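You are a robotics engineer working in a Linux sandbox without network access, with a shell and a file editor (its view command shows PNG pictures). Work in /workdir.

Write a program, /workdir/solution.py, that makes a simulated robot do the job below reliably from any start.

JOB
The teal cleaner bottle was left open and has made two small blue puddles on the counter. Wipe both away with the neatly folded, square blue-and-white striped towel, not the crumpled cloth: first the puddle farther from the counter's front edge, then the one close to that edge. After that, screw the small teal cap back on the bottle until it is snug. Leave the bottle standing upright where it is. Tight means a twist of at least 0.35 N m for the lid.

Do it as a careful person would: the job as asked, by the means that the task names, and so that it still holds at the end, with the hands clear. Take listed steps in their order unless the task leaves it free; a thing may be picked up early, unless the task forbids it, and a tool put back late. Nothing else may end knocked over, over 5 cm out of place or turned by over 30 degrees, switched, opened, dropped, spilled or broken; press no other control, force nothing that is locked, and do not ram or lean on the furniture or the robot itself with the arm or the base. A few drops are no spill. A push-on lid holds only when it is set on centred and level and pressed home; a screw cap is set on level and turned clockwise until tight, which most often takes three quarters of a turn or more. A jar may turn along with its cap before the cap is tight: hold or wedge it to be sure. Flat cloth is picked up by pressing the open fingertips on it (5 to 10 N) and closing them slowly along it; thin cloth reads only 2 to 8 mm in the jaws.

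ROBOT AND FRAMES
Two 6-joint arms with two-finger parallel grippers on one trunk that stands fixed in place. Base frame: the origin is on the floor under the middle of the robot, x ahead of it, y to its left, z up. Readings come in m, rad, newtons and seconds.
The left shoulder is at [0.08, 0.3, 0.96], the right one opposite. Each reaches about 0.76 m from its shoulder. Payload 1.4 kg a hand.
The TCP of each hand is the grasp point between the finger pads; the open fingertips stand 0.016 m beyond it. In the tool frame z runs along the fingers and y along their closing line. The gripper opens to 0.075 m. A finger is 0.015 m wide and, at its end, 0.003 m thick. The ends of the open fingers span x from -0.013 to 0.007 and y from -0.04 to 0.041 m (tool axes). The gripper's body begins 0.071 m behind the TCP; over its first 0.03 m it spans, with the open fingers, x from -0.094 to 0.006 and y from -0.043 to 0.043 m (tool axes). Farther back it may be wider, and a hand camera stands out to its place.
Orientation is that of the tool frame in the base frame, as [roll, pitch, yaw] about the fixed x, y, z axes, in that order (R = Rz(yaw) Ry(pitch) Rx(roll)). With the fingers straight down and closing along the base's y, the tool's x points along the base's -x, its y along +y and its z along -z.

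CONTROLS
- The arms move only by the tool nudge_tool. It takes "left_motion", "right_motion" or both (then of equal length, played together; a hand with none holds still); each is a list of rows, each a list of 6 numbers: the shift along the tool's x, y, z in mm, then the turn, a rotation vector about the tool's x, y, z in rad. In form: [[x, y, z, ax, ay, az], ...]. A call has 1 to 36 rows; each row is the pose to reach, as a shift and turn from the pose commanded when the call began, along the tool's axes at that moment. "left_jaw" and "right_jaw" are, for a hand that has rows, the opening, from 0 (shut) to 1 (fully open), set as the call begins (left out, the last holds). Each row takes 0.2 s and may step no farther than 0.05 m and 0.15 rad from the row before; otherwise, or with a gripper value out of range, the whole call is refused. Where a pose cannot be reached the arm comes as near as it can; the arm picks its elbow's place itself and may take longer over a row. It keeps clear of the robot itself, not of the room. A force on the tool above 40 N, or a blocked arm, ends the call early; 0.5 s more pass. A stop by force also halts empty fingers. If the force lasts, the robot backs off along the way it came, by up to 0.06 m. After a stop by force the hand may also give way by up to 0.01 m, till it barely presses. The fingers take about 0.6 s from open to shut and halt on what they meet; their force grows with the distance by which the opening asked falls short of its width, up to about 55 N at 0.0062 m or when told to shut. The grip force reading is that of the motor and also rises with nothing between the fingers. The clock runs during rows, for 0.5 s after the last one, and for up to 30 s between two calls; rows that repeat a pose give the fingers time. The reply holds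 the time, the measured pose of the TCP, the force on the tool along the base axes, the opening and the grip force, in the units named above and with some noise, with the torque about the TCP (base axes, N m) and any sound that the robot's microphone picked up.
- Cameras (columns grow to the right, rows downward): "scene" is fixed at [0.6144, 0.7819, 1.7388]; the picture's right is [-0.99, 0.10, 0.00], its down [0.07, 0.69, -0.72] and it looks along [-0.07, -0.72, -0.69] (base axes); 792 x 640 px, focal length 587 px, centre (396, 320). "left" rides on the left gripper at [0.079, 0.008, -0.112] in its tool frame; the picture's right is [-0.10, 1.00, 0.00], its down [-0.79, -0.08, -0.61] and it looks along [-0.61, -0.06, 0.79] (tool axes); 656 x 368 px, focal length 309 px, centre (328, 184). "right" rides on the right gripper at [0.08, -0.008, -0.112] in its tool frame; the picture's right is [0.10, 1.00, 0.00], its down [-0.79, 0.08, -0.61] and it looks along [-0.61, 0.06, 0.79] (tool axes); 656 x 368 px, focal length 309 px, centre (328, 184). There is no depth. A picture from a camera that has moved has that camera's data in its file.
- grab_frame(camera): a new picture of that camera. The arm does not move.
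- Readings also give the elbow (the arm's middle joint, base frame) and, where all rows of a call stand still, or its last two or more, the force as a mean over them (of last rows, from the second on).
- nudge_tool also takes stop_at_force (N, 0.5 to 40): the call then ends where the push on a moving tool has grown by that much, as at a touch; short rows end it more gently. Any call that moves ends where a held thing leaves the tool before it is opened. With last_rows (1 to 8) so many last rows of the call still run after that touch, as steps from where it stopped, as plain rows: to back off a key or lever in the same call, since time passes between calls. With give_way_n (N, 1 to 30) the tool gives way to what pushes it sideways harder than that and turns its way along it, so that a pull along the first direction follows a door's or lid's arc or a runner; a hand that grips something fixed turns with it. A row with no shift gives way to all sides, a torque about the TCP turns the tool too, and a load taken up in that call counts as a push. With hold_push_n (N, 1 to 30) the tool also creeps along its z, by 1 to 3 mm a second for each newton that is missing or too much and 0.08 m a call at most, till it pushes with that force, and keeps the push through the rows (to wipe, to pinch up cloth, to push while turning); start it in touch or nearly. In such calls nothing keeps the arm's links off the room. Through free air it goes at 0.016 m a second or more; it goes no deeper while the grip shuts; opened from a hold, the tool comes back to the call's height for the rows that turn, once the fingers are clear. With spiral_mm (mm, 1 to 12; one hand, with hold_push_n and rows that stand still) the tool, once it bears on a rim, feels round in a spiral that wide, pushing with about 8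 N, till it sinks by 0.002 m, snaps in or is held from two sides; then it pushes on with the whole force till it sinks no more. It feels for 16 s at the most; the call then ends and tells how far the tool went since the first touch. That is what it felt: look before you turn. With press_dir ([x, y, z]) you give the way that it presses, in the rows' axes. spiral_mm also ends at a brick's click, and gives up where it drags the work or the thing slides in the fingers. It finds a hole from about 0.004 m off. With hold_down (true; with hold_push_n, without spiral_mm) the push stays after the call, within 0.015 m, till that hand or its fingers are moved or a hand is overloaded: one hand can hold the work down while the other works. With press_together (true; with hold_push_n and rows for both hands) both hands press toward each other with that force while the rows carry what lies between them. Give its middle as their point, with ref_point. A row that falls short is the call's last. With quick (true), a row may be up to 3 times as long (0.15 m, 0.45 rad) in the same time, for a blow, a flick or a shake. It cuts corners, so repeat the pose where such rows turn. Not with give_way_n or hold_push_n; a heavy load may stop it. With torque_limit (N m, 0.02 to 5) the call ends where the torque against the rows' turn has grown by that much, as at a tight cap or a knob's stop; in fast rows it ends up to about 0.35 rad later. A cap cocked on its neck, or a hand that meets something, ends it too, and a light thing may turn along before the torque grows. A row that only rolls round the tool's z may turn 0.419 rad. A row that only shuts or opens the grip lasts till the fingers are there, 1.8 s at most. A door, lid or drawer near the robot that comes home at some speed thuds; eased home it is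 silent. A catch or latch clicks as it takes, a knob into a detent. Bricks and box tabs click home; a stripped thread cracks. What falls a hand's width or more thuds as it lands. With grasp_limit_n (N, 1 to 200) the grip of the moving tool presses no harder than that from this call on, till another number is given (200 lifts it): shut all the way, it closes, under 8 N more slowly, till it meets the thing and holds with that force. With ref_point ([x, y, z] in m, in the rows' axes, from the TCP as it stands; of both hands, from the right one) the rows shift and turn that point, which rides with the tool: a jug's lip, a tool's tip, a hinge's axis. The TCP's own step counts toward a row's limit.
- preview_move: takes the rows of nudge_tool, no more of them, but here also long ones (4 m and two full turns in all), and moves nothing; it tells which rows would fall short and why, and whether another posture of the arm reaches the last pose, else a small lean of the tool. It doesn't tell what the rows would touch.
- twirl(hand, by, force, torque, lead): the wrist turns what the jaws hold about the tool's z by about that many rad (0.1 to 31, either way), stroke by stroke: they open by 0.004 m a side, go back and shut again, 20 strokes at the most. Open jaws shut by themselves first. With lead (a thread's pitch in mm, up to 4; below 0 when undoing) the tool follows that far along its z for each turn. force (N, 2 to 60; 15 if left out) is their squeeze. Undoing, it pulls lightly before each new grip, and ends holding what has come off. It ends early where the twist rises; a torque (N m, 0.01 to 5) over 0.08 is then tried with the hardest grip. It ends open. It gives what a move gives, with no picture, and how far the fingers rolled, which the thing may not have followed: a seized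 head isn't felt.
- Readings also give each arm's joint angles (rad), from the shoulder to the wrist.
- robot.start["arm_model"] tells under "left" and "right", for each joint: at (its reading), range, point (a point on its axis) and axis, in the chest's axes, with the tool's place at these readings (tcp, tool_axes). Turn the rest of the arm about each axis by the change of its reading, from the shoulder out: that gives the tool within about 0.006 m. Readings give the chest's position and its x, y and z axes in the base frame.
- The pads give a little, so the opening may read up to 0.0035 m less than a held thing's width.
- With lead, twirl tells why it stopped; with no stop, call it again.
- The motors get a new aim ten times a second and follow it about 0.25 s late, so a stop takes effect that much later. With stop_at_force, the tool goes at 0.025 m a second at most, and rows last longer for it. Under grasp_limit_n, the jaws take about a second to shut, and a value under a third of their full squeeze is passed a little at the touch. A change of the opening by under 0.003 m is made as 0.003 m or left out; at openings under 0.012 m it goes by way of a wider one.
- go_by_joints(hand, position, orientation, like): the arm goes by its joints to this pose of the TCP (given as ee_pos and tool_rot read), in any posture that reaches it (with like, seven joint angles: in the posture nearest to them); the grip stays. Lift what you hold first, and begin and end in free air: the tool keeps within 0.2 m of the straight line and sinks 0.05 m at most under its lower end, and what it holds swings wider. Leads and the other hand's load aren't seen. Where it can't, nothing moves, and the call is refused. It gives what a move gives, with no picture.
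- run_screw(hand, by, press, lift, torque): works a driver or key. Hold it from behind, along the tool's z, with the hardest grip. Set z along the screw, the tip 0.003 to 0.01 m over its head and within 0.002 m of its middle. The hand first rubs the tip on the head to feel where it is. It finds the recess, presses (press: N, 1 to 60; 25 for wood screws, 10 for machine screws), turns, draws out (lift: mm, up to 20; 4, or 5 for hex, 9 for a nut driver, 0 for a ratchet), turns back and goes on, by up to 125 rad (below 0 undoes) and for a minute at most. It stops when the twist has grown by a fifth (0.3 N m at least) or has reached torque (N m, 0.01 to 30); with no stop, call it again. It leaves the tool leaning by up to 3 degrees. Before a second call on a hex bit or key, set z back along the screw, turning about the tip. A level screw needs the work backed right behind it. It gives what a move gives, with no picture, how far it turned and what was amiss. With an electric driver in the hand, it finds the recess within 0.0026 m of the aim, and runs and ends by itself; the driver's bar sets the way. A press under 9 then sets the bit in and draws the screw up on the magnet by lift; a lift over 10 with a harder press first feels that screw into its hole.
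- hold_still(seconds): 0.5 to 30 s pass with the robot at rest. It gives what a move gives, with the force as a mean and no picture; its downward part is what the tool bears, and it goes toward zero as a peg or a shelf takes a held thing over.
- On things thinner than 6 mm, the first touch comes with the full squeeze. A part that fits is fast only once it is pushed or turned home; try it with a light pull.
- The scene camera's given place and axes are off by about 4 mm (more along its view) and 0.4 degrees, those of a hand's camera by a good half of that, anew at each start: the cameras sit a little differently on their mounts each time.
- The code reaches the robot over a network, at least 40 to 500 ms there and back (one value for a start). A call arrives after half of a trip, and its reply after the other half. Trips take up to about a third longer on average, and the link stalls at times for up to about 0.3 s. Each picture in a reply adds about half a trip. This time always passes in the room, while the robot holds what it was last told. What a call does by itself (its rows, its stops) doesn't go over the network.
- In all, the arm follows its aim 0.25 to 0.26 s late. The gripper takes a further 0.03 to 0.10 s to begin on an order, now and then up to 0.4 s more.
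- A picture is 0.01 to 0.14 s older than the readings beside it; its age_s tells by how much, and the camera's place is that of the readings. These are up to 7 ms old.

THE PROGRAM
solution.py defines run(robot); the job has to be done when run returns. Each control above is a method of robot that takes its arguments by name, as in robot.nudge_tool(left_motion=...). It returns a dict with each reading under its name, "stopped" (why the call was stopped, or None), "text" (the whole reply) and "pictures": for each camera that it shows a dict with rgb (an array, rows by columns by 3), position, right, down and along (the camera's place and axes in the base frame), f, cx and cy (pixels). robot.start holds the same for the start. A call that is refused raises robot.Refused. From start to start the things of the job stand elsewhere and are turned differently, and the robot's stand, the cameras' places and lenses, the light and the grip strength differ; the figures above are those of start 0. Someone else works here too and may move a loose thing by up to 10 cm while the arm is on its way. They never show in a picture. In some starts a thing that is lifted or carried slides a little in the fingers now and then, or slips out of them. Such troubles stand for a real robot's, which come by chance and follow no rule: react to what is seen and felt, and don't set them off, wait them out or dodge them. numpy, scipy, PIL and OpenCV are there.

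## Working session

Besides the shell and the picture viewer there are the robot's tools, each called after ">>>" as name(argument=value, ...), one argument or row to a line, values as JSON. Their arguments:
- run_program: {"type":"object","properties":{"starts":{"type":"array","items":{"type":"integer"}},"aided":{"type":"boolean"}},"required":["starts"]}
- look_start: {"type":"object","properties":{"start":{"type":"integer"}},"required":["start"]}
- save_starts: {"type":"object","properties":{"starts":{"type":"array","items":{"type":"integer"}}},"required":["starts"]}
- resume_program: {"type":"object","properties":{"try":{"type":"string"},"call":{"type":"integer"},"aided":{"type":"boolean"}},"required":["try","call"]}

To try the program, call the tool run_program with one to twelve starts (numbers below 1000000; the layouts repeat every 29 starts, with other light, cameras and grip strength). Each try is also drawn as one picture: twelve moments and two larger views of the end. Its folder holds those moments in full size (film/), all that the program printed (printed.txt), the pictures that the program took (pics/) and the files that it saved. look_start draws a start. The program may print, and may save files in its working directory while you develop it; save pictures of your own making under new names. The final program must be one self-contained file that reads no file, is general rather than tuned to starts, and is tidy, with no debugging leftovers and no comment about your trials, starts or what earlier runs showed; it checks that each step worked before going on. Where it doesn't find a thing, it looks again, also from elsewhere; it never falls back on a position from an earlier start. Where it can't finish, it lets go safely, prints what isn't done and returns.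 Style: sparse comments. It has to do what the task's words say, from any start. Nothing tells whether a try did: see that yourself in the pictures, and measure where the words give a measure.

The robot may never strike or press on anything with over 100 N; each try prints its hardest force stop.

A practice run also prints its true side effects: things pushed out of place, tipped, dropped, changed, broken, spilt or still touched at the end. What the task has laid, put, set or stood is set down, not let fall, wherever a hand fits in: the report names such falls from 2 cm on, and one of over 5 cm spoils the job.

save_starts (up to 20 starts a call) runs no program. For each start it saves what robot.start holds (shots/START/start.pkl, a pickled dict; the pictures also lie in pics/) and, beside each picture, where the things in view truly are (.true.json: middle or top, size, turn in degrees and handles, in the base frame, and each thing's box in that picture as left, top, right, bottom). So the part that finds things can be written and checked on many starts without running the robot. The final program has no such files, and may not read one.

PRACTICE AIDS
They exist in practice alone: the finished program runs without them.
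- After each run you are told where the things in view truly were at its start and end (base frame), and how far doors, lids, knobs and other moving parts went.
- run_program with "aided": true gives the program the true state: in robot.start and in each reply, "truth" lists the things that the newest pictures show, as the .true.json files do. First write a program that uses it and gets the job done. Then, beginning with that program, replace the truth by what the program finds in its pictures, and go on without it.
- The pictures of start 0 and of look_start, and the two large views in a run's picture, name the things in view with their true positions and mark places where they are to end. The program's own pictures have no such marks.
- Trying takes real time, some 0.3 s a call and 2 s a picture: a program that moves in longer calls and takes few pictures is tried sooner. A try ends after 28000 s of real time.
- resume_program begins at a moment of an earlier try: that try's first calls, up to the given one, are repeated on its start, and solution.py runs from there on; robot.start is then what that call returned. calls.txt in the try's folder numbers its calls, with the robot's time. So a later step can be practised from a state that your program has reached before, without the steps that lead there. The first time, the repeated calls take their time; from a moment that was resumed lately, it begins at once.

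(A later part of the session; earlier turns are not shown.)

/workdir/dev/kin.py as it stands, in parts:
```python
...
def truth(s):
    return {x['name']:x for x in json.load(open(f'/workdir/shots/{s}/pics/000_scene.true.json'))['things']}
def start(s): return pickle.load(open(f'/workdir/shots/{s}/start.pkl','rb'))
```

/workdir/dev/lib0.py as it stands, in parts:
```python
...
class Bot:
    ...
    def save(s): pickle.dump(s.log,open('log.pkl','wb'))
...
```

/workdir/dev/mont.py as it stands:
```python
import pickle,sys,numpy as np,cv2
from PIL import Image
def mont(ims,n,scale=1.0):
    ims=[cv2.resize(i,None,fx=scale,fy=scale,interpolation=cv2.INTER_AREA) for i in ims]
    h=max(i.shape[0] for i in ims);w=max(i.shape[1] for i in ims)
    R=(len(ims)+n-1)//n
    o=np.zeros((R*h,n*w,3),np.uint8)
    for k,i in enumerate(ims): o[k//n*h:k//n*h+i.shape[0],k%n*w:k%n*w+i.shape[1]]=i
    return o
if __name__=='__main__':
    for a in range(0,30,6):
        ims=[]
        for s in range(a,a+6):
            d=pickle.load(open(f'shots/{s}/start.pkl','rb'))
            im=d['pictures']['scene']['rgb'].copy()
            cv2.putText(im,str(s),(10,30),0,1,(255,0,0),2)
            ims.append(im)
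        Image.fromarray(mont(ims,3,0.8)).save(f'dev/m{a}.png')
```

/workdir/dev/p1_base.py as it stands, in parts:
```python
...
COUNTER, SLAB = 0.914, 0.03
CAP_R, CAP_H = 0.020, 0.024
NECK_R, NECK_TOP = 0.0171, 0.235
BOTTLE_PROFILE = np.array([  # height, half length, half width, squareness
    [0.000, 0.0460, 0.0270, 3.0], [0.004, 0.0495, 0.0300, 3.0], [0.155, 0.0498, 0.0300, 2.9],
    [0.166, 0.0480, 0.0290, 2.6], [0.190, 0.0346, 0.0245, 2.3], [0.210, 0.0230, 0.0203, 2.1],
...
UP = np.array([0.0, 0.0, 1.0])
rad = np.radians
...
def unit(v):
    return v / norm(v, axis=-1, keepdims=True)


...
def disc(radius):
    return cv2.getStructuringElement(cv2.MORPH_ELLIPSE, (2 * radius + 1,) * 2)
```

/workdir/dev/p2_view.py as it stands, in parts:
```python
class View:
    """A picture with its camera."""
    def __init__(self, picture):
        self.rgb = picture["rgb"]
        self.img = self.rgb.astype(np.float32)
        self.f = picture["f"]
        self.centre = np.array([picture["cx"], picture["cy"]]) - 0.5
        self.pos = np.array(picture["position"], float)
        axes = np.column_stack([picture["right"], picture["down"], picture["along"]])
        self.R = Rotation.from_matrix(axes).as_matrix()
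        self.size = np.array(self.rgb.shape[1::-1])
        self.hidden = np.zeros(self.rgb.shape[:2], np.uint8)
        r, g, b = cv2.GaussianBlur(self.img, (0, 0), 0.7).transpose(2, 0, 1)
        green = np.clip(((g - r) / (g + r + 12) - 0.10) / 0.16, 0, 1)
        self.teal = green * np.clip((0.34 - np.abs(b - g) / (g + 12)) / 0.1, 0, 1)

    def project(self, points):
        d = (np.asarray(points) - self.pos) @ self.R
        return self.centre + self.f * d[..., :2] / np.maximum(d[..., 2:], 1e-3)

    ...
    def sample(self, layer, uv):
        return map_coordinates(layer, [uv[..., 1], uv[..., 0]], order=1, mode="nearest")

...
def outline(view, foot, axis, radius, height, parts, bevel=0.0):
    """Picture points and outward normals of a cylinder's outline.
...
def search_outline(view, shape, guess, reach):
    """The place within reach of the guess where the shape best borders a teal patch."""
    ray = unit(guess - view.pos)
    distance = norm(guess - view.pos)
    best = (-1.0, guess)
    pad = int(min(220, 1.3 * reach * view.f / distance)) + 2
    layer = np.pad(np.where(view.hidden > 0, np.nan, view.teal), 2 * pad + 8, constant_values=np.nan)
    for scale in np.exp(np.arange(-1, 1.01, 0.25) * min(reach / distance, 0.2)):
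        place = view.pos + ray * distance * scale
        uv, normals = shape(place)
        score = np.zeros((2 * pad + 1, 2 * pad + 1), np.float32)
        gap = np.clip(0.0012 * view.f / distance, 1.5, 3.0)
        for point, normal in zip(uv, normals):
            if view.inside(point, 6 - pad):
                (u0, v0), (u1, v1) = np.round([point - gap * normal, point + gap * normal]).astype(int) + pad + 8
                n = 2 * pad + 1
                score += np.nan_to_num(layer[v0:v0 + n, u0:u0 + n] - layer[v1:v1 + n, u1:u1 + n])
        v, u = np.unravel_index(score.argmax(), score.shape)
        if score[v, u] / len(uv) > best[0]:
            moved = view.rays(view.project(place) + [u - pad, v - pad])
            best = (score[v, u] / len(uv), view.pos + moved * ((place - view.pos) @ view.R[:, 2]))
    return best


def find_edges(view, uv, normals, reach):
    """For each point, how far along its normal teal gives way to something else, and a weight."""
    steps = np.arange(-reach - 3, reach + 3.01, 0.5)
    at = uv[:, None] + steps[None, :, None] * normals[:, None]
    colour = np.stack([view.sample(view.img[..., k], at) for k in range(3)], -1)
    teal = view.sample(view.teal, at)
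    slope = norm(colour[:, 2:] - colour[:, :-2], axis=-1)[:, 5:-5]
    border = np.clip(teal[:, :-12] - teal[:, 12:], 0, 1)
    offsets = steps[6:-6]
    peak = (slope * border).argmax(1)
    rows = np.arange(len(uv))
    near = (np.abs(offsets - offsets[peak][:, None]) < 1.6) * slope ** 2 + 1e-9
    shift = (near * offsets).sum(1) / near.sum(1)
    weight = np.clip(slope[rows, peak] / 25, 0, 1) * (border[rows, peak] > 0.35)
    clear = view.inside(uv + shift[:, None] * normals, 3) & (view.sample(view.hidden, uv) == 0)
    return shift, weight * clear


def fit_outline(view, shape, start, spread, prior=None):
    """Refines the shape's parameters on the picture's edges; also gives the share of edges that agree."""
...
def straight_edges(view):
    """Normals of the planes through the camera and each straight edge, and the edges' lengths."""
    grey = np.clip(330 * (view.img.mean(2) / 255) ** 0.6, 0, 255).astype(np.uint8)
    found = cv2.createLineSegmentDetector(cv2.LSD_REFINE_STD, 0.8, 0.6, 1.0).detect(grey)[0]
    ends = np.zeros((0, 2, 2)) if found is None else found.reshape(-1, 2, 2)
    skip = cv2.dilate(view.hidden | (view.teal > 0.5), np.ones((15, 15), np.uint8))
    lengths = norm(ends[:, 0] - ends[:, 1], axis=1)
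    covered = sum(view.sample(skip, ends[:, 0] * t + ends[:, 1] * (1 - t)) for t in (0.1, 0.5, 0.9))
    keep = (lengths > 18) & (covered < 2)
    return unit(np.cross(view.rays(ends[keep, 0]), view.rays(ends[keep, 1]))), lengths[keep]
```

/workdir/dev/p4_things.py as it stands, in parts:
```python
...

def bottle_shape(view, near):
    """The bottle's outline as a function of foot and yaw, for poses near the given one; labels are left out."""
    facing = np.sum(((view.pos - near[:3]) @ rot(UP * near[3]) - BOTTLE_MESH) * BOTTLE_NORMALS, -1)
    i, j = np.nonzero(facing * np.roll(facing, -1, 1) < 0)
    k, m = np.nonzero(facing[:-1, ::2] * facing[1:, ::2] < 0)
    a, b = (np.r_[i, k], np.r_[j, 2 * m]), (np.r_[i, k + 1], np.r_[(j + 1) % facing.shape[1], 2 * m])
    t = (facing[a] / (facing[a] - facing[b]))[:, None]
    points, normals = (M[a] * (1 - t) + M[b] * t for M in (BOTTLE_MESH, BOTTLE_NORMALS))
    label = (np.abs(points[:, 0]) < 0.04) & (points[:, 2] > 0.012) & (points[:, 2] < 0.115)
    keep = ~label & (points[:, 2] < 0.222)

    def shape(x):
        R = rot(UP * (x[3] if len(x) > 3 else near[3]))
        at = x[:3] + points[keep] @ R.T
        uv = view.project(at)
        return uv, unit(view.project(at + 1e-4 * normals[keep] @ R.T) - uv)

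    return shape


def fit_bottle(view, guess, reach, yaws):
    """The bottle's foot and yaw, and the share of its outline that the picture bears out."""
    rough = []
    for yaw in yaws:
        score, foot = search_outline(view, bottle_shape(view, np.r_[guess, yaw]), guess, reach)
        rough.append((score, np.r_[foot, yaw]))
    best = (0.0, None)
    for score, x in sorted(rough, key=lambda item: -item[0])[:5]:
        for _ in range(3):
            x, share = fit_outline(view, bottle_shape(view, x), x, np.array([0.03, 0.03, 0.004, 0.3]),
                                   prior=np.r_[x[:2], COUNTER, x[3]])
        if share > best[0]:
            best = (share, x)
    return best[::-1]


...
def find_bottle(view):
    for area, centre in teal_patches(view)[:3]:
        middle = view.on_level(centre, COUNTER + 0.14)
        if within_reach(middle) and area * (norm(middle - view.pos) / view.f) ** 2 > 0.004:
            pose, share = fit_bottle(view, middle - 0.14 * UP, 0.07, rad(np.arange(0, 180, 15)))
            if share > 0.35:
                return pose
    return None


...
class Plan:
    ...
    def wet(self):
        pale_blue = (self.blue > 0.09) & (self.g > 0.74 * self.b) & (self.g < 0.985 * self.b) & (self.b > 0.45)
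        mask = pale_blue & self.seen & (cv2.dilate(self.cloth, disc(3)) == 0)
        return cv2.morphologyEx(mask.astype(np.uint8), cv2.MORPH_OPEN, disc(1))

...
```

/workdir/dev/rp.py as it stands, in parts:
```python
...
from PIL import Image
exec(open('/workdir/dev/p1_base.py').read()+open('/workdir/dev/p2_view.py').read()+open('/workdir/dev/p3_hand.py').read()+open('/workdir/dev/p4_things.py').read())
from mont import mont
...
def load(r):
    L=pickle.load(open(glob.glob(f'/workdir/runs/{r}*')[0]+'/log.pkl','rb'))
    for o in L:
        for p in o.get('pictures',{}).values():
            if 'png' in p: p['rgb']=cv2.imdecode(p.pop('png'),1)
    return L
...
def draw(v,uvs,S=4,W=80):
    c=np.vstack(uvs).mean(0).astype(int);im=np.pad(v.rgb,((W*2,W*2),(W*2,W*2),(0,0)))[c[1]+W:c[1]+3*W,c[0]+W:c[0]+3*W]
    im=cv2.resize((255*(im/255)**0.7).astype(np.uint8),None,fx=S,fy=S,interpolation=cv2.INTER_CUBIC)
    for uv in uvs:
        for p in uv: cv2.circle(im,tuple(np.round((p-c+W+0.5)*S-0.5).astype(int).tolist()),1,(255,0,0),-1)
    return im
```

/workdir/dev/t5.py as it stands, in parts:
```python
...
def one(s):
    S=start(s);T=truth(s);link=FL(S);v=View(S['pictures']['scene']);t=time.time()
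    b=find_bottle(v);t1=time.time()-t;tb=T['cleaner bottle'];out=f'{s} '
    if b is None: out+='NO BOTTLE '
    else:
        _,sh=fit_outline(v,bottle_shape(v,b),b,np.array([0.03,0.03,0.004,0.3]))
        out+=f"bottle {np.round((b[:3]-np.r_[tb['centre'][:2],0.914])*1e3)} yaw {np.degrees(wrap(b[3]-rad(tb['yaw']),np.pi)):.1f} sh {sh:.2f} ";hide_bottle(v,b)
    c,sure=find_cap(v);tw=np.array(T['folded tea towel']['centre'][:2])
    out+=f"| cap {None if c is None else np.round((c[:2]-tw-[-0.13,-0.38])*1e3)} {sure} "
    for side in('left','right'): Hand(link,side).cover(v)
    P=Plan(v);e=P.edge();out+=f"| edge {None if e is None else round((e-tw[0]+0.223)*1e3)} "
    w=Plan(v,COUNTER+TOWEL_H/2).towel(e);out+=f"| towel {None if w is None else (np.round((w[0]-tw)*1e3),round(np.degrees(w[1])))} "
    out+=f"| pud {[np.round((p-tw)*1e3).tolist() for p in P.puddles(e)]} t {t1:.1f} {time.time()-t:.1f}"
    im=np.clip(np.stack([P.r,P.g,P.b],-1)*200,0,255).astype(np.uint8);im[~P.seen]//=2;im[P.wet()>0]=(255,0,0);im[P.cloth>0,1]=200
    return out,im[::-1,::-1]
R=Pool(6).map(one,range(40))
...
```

View /workdir/dev/v.png

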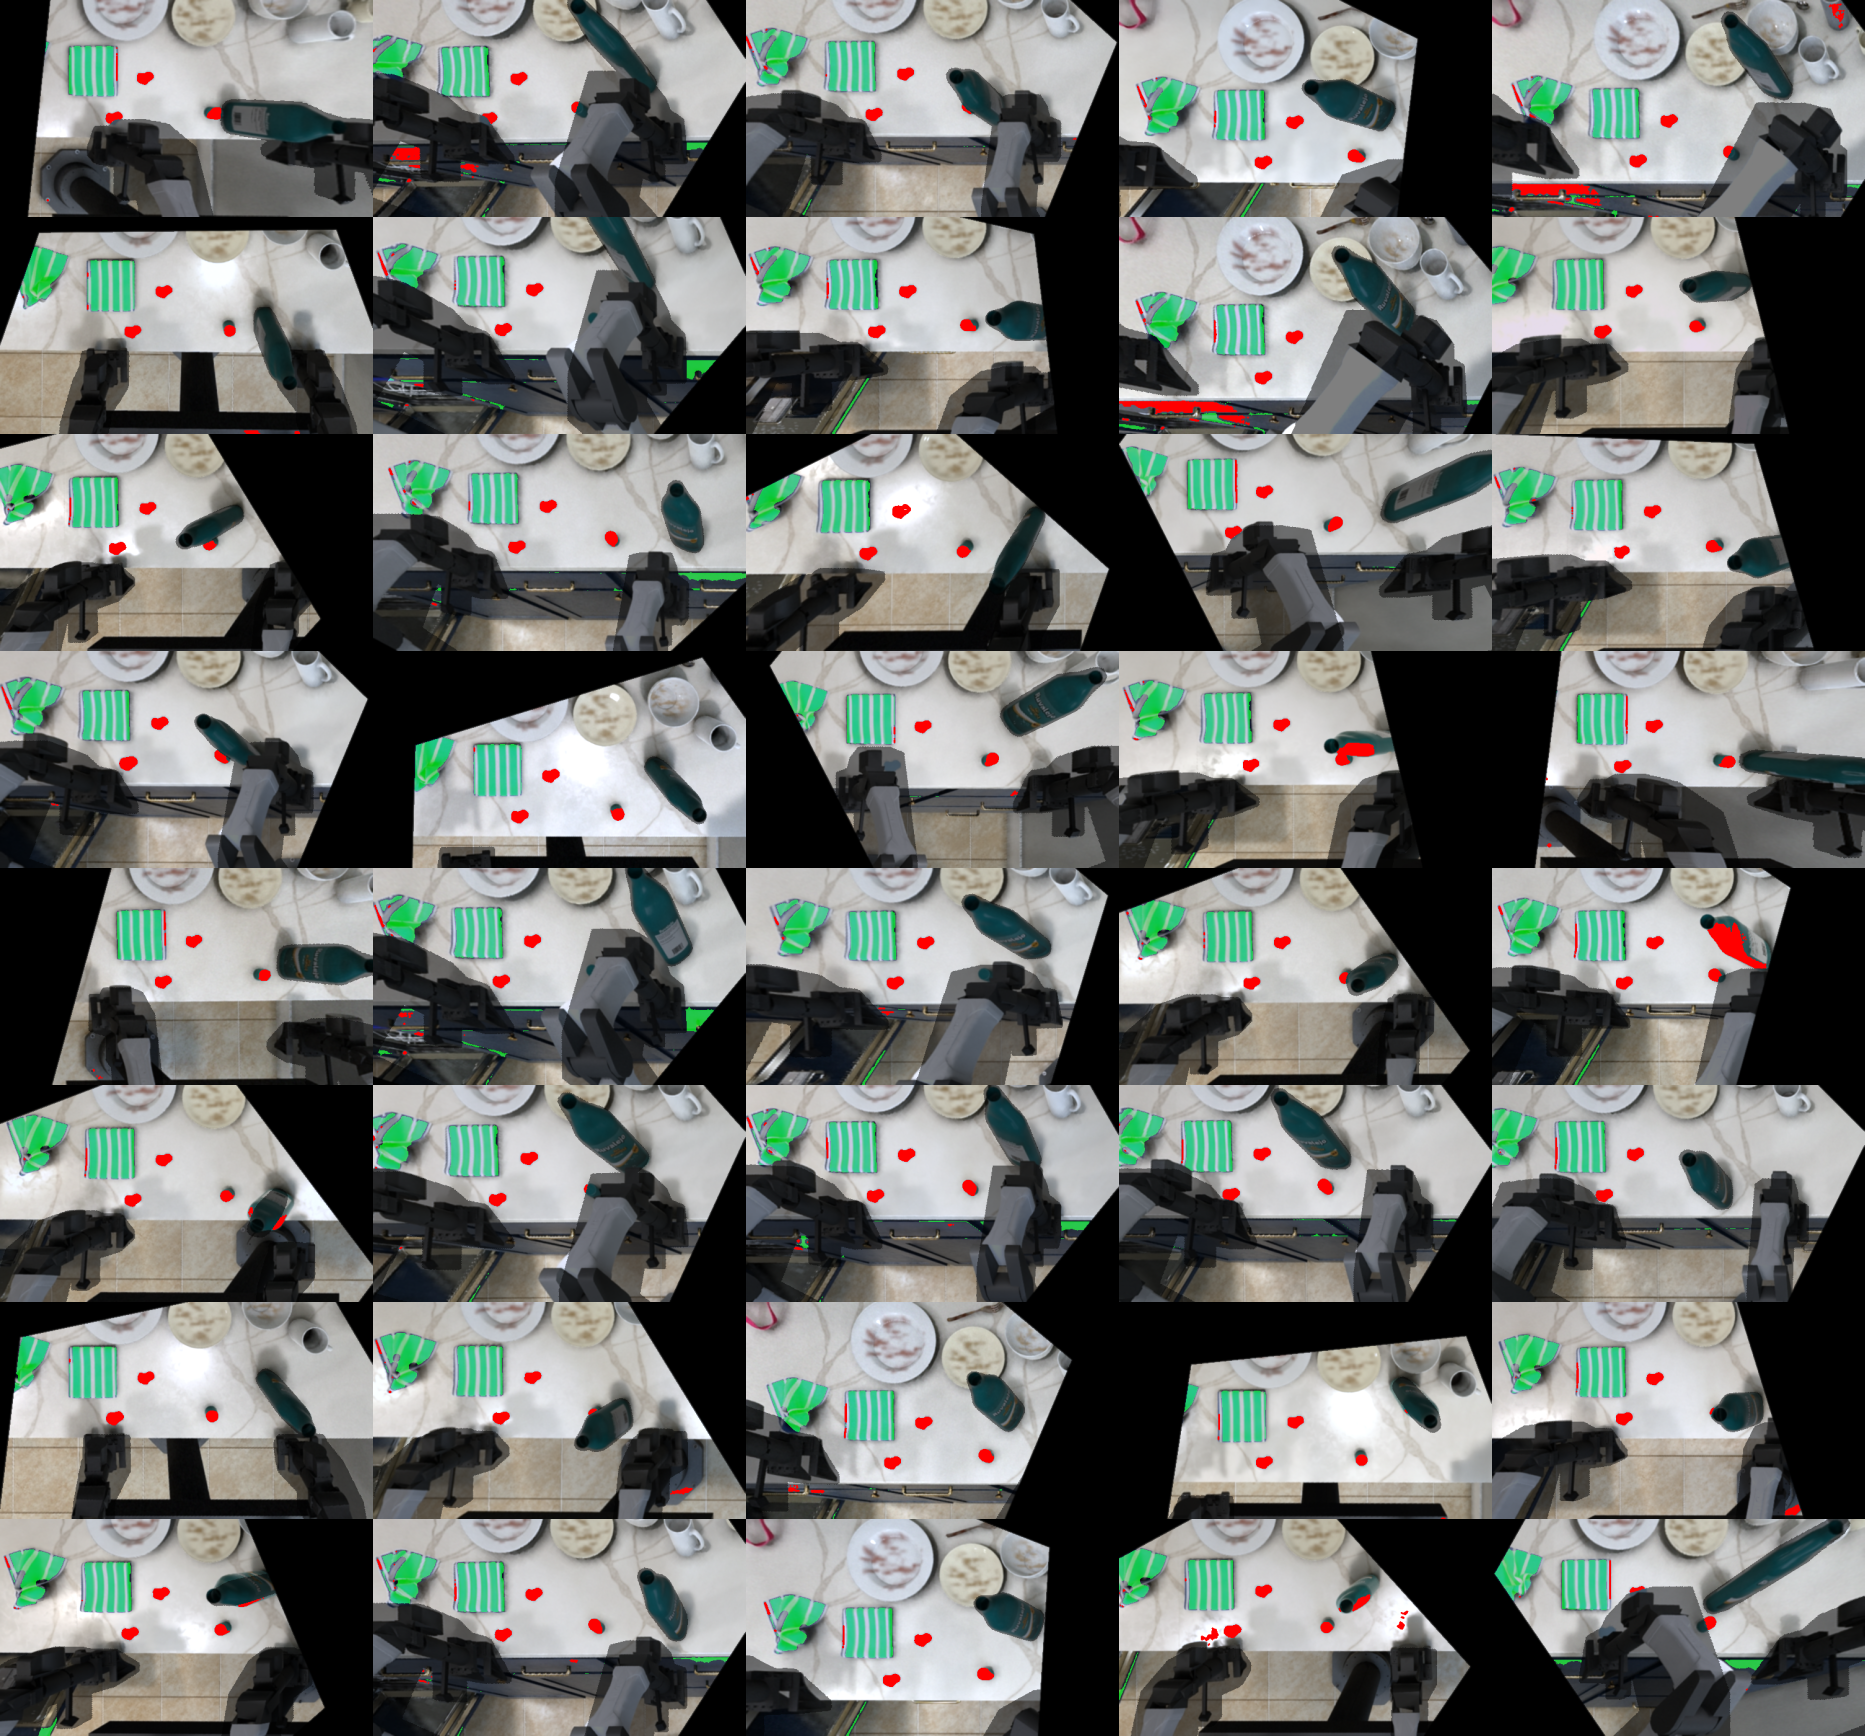

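```bash
cd /workdir/dev; cat > t6.py <<'E'
from rp import *
from kin import start,truth
ims=[];ims2=[]
for s in (18,24,25,33,35,38,26,19,7,23,34,10):
    S=start(s);v=View(S['pictures']['scene']);tb=truth(s)['cleaner bottle'];x=np.r_[tb['centre'][:2],0.914,rad(tb['yaw'])]
    sc,p=search_outline(v,bottle_shape(v,x),x[:3],0.02);x[:3]=p
    x,sh=fit_outline(v,bottle_shape(v,x),x,np.array([0.03,0.03,0.004,0.001]),prior=np.r_[x[:2],COUNTER,x[3]])
    uv=bottle_shape(v,x)(x)[0];print(s,sc,sh)
    ims.append(draw(v,[uv],1.4,115));v.rgb=np.repeat((v.teal*255).astype(np.uint8)[...,None],3,2);ims2.append(draw(v,[uv],1.4,115))
Image.fromarray(mont(ims[:6]+ims2[:6]+ims[6:]+ims2[6:],6)).save('v.png')
E
python3 t6.py
```

```text
18 0.2216142 0.16666666666666666
24 0.23718075 0.25
25 0.30652204 0.4024390243902439
33 0.31596127 0.32857142857142857
35 0.20370202 0.23684210526315788
38 0.26028714 0.34782608695652173
26 0.43575174 0.5263157894736842
19 0.58905864 0.7608695652173914
7 0.3689302 0.41025641025641024
23 0.36092046 0.323943661971831
34 0.25517333 0.31645569620253167
10 0.37996772 0.39215686274509803
```

View /workdir/dev/v.png

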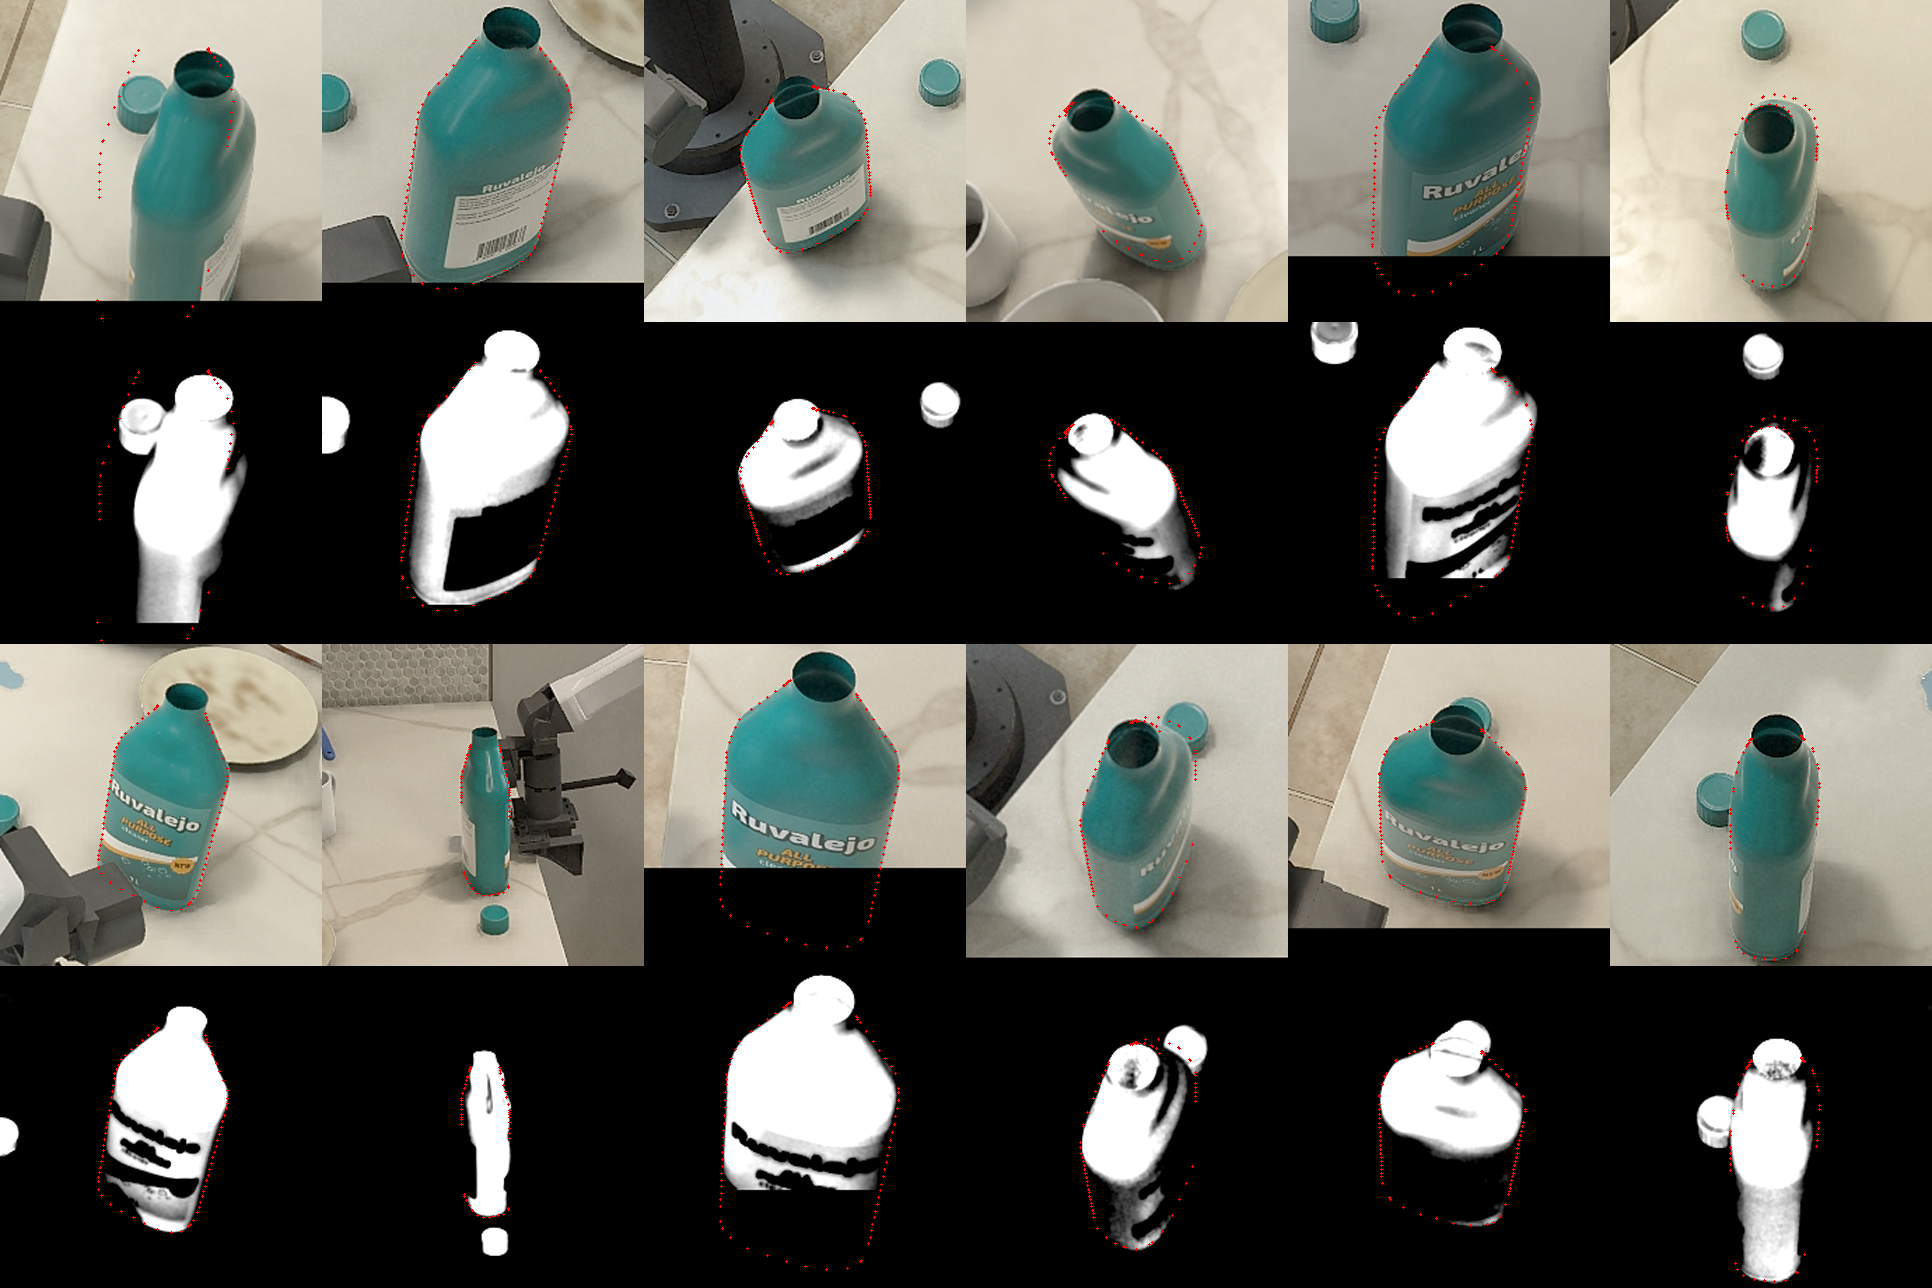

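```bash
cd /workdir/dev; python3 - <<'E'
s=open('p2_view.py').read()
old=s[s.index("        r, g, b = cv2.GaussianBlur(self.img"):s.index("    def project(")]
new='''        pixels = self.img[::4, ::4].reshape(-1, 3)
        low, high = np.percentile(pixels.min(1), [60, 90])
        white = np.median(pixels[(pixels.min(1) >= low) & (pixels.min(1) <= high)], 0) + 1
        r, g, b = (cv2.GaussianBlur(self.img, (0, 0), 0.7) * (white.mean() / white)).transpose(2, 0, 1)
        green = (g - r) / (g + r + 25)
        hue = np.clip((0.34 - np.abs(b - g) / (g + 12)) / 0.1, 0, 1)
        self.teal = (green > 0.14) & (hue > 0.5) & (b < 1.1 * g + 4)
        self.tint = (np.sqrt(np.clip((green - 0.02) / 0.16, 0, 1)) * hue).astype(np.float32)

'''
s=s.replace(old,new).replace('np.nan, view.teal)','np.nan, view.tint)').replace('view.sample(view.teal, at)','view.sample(view.tint, at)').replace('(view.teal > 0.5)','view.teal').replace('(border[rows, peak] > 0.35)','(border[rows, peak] > 0.25)')
s=s.replace("weight = np.clip(slope[rows, peak] / 25, 0, 1)","weight = np.clip(slope[rows, peak] / 20, 0, 1)")
open('p2_view.py','w').write(s)
s=open('p4_things.py').read()
s=s.replace('(view.teal > 0.5)','view.teal')
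s=s.replace('''def bottle_shape(view, near):''','''def bottle_shape(view, near, capped=False):''').replace('''    keep = ~label & (points[:, 2] < 0.222)
''','''    keep = ~label & (points[:, 2] < 0.222)
    top, radius = (SEATED + CAP_H / 2, CAP_R) if capped else (0.0, NECK_R)
''').replace('''        return uv, unit(view.project(at + 1e-4 * normals[keep] @ R.T) - uv)
''','''        rim = outline(view, x[:3] + (NECK_TOP + top - 0.01) * UP, UP, radius, 0.01, {"top": 0.9})
        return np.vstack([uv, rim[0][::2]]), np.vstack([unit(view.project(at + 1e-4 * normals[keep] @ R.T) - uv), rim[1][::2]])
''').replace('def fit_bottle(view, guess, reach, yaws):','def fit_bottle(view, guess, reach, yaws, capped=False):').replace('np.r_[guess, yaw]), guess','np.r_[guess, yaw], capped), guess').replace('bottle_shape(view, x), x,','bottle_shape(view, x, capped), x,')
s=s.replace('''> 0.004:''','''> 0.0025:''')
s=s.replace('''(self.g < 0.985 * self.b) & (self.b > 0.45)
        mask = pale_blue & self.seen & (cv2.dilate(self.cloth, disc(3)) == 0)''','''(self.g < 0.97 * self.b) & (self.b > 0.45)
        teal = ((self.g > 0.9 * self.b) & (self.r < 0.62 * self.g)).astype(np.uint8)
        mask = pale_blue & self.seen & (cv2.dilate(self.cloth | teal, disc(7)) == 0)''')
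open('p4_things.py','w').write(s)
s=open('p1_base.py').read()
s=s.replace('NECK_R, NECK_TOP = 0.0171, 0.235\n','NECK_R, NECK_TOP = 0.0171, 0.235\nSEATED = 0.008  # the middle of a cap that sits on the thread, over the neck\'s top\n')
open('p1_base.py','w').write(s)
E
sed -i 's/Pool(6)/Pool(2)/' t5.py; sed -i 's/v.teal\*255/v.tint*255/' t6.py; OMP_NUM_THREADS=1 python3 t5.py | sed 's/array//g; s/\.0//g'; cp v.png v1.png; python3 t6.py
```

```text
0 bottle [-16.  -6.  -7.] yaw -0.8 sh 0.92 | cap [-14.   5.] True | edge -5 | towel (([-10.,   6.]), -3) | pud [[-32, -167], [-159, -65]] t 0.8 1.6
1 bottle [-6.  5. -4.] yaw 0.9 sh 0.85 | cap [-11.   2.] True | edge -2 | towel (([-20.,  -6.]), 3) | pud [[-34, -169], [-159, -80]] t 0.9 1.7
2 bottle [ 0.  3. -0.] yaw 1.3 sh 0.78 | cap [-9. 15.] False | edge 7 | towel (([ 0., -2.]), -3) | pud [[-149, -61], [-19, -163]] t 0.9 1.8
3 bottle [-3.  8. -6.] yaw 1.4 sh 0.94 | cap [-6.  4.] True | edge 1 | towel (([-4., -4.]), -3) | pud [[-24, -165], [-154, -64], [55, 327]] t 1.1 2
4 bottle [  6.   6. -10.] yaw -1.3 sh 10 | cap [-1.  1.] True | edge 8 | towel (([ -2., -12.]), -3) | pud [[-149, -69], [-20, -169], [62, 321]] t 0.8 1.7
5 bottle [-11.  -9. -10.] yaw -2 sh 0.98 | cap [-3. -6.] True | edge 6 | towel (([  2., -12.]), -3) | pud [[-150, -76], [-21, -177]] t 0.9 1.8
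6 bottle [ 15.   7. -10.] yaw -0.6 sh 0.85 | cap [17. 15.] False | edge 17 | towel (([  4., -10.]), -3) | pud [[-15, -169], [-143, -69], [68, 321]] t 0.8 1.6
7 bottle [ 0.  1. -4.] yaw 0.2 sh 0.74 | cap [-0. -1.] True | edge 8 | towel (([-2., -8.]), 3) | pud [[-20, -170], [-150, -70], [57, 322]] t 1.3 2.1
8 bottle [ 9. 10. -7.] yaw -0.3 sh 0.86 | cap None False | edge 9 | towel (([ 0., -2.]), 3) | pud [[-149, -64], [-18, -164]] t 0.9 1.7
9 bottle [ 1. 13. -6.] yaw 0.3 sh 0.88 | cap [ 0. 10.] True | edge -19 | towel (([0., 6.]), 3) | pud [[-150, -56], [-19, -157]] t 1.1 2
10 bottle [-1.  0. -6.] yaw 0.7 sh 0.77 | cap [ 1. -4.] True | edge 9 | towel (([  0., -20.]), 3) | pud [[-149, -77], [-20, -175]] t 1.2 2
11 bottle [ 7.  3. -6.] yaw -0.5 sh 0.90 | cap [4. 4.] True | edge 14 | towel (([ 6., -2.]), -3) | pud [[-145, -62], [-14, -163]] t 0.9 1.8
12 bottle [-12.  10.   1.] yaw -3.2 sh 0.75 | cap [-13.  16.] True | edge -8 | towel (([-10.,  20.]), 3) | pud [[-30, -149], [-165, -43]] t 1.2 2
13 bottle [ 6. -5. -4.] yaw -1.4 sh 0.87 | cap [3. 2.] True | edge 14 | towel (([0., 6.]), 3) | pud [[-17, -167], [-147, -66]] t 0.7 1.7
14 bottle [-9.  1.  0.] yaw 3.9 sh 0.73 | cap [-10.   2.] True | edge -39 | towel (([-10.,  -4.]), 3) | pud [[-30, -166], [-161, -67]] t 1.3 2.1
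15 bottle [ 5.  5. -2.] yaw -0.3 sh 0.68 | cap [5. 5.] True | edge 13 | towel (([ 6., -4.]), -3) | pud [[-143, -63], [-13, -164], [69, 332]] t 0.9 1.7
16 bottle [-17.  -9.  -9.] yaw 1.8 sh 0.97 | cap [-14.  -4.] True | edge -7 | towel (([-12.,  -4.]), 3) | pud [[-33, -172], [-164, -72]] t 0.8 1.6
17 bottle [  0.  -8. -12.] yaw -0.7 sh 0.92 | cap [-5.  3.] True | edge 5 | towel (([-4.,  0.]), -3) | pud [[-24, -169]] t 0.8 1.6
18 bottle [ 2. -4. -1.] yaw -0.2 sh 0.58 | cap [ 2. -5.] True | edge 9 | towel (([  2., -12.]), 3) | pud [[-18, -173], [-149, -74], [53, 317]] t 1.2 2
19 bottle [-6. -9. -3.] yaw 1.4 sh 0.93 | cap [-4. -1.] True | edge 4 | towel (([ 0., 10.]), -3) | pud [[-22, -171], [-152, -70]] t 0.7 1.5
20 bottle [  7. -12.  -8.] yaw 1.3 sh 0.96 | cap [ 6. -5.] True | edge -240 | towel (([ 0., 12.]), 3) | pud [[-149, -74]] t 0.7 1.5
21 bottle [ 8.  8. -8.] yaw 1.4 sh 10 | cap [13. 21.] False | edge 11 | towel (([ 2., -2.]), -3) | pud [[-146, -62], [-16, -163], [68, 334]] t 1 1.7
22 bottle [ 5.  2. -9.] yaw -0.7 sh 0.86 | cap [-0. -6.] True | edge 7 | towel (([ -4., -20.]), 3) | pud [[-151, -80], [-22, -178]] t 0.9 1.8
23 bottle [ 1. -7.  3.] yaw 2 sh 0.71 | cap [ 0. -7.] True | edge 7 | towel (([  0., -18.]), 3) | pud [[-21, -175], [-152, -77]] t 1.2 2
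24 bottle [ 1.  1. -6.] yaw 0.4 sh 0.75 | cap [-1. -4.] True | edge 6 | towel (([ -4., -16.]), 3) | pud [[-21, -174], [-151, -75]] t 1.1 1.9
25 bottle [-4. -7.  0.] yaw 0.6 sh 0.85 | cap [-3. -8.] True | edge 5 | towel (([ -2., -12.]), 3) | pud [[-152, -77], [-22, -177]] t 0.9 1.8
26 bottle [3. 8. 2.] yaw 3.8 sh 0.90 | cap [ 2. 12.] True | edge 8 | towel (([ 2., 16.]), 3) | pud [[-150, -50], [-17, -152]] t 0.9 1.6
27 bottle [13.  0. -2.] yaw -0.7 sh 0.80 | cap [11.  0.] True | edge 20 | towel (([12., -4.]), -3) | pud [[-6, -166], [-138, -66]] t 0.9 1.7
28 bottle [18.  9. -2.] yaw -0.6 sh 0.94 | cap [15.  6.] True | edge 23 | towel (([16.,  4.]), -3) | pud [[-3, -160], [-133, -60]] t 0.8 1.5
29 bottle [14.  7. -4.] yaw -0.3 sh 0.84 | cap None False | edge 22 | towel (([16.,  2.]), -3) | pud [[-4, -161], [-136, -61]] t 0.8 1.6
30 bottle [-8. -2. -5.] yaw -0 sh 0.91 | cap [-5.  0.] True | edge 3 | towel (([-4., -2.]), 3) | pud [[-155, -69], [-25, -169]] t 0.8 1.6
31 bottle [-11.  14. -16.] yaw 0.3 sh 0.82 | cap [ 3. 15.] False | edge 3 | towel (([-2., -4.]), 3) | pud [[-154, -62], [-24, -164]] t 0.9 1.7
32 bottle [  4.   4. -11.] yaw 0.6 sh 0.90 | cap [-1. -1.] True | edge 9 | towel (([  0., -14.]), -3) | pud [[-149, -71], [-20, -171]] t 1 1.8
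33 bottle [ 1. -1. -2.] yaw -0.8 sh 0.79 | cap [2. 1.] True | edge 9 | towel (([  4., -12.]), 3) | pud [[-148, -67], [-18, -168], [-148, -384]] t 1 1.8
34 bottle [ -8.   4. -12.] yaw -0.7 sh 0.77 | cap [-1. 16.] False | edge -49 | towel (([ -8., -18.]), -3) | pud [[-157, -75], [-28, -174]] t 1.2 1.9
35 bottle [ -5.  14. -15.] yaw -1.1 sh 0.78 | cap [-1.  3.] True | edge 8 | towel (([ 0., -8.]), 3) | pud [[-150, -68], [-21, -168]] t 1.2 2
36 bottle [ 2.  4. -6.] yaw 0.8 sh 0.88 | cap [-3.  1.] True | edge 7 | towel (([ -6., -10.]), 3) | pud [[-154, -69], [-23, -168]] t 0.9 1.7
37 bottle [ 0.  1. -4.] yaw -0.2 sh 0.88 | cap [-1. -1.] True | edge 6 | towel (([ 0., -8.]), 3) | pud [[-20, -169], [-151, -68]] t 1.1 1.9
38 bottle [  4.   7. -10.] yaw -1 sh 0.69 | cap [8. 5.] True | edge 16 | towel (([ 8., -8.]), 3) | pud [[-142, -65], [-13, -165], [-159, 5], [-109, -613]] t 1.1 1.8
39 bottle [ 10. -12. -11.] yaw 0.4 sh 0.97 | cap [1. 3.] True | edge 14 | towel (([ 0., 12.]), -3) | pud [[-7, -166]] t 0.8 1.5
18 0.4474258 0.5714285714285714
24 0.52785957 0.7471264367816092
25 0.5281762 0.8804347826086957
33 0.544965 0.8095238095238095
35 0.5662107 0.797752808988764
38 0.4882775 0.6779661016949152
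26 0.7198584 0.8863636363636364
19 0.71555173 0.9491525423728814
7 0.5619057 0.7362637362637363
23 0.4202675 0.6352941176470588
34 0.51596206 0.7912087912087912
10 0.59255505 0.734375
```

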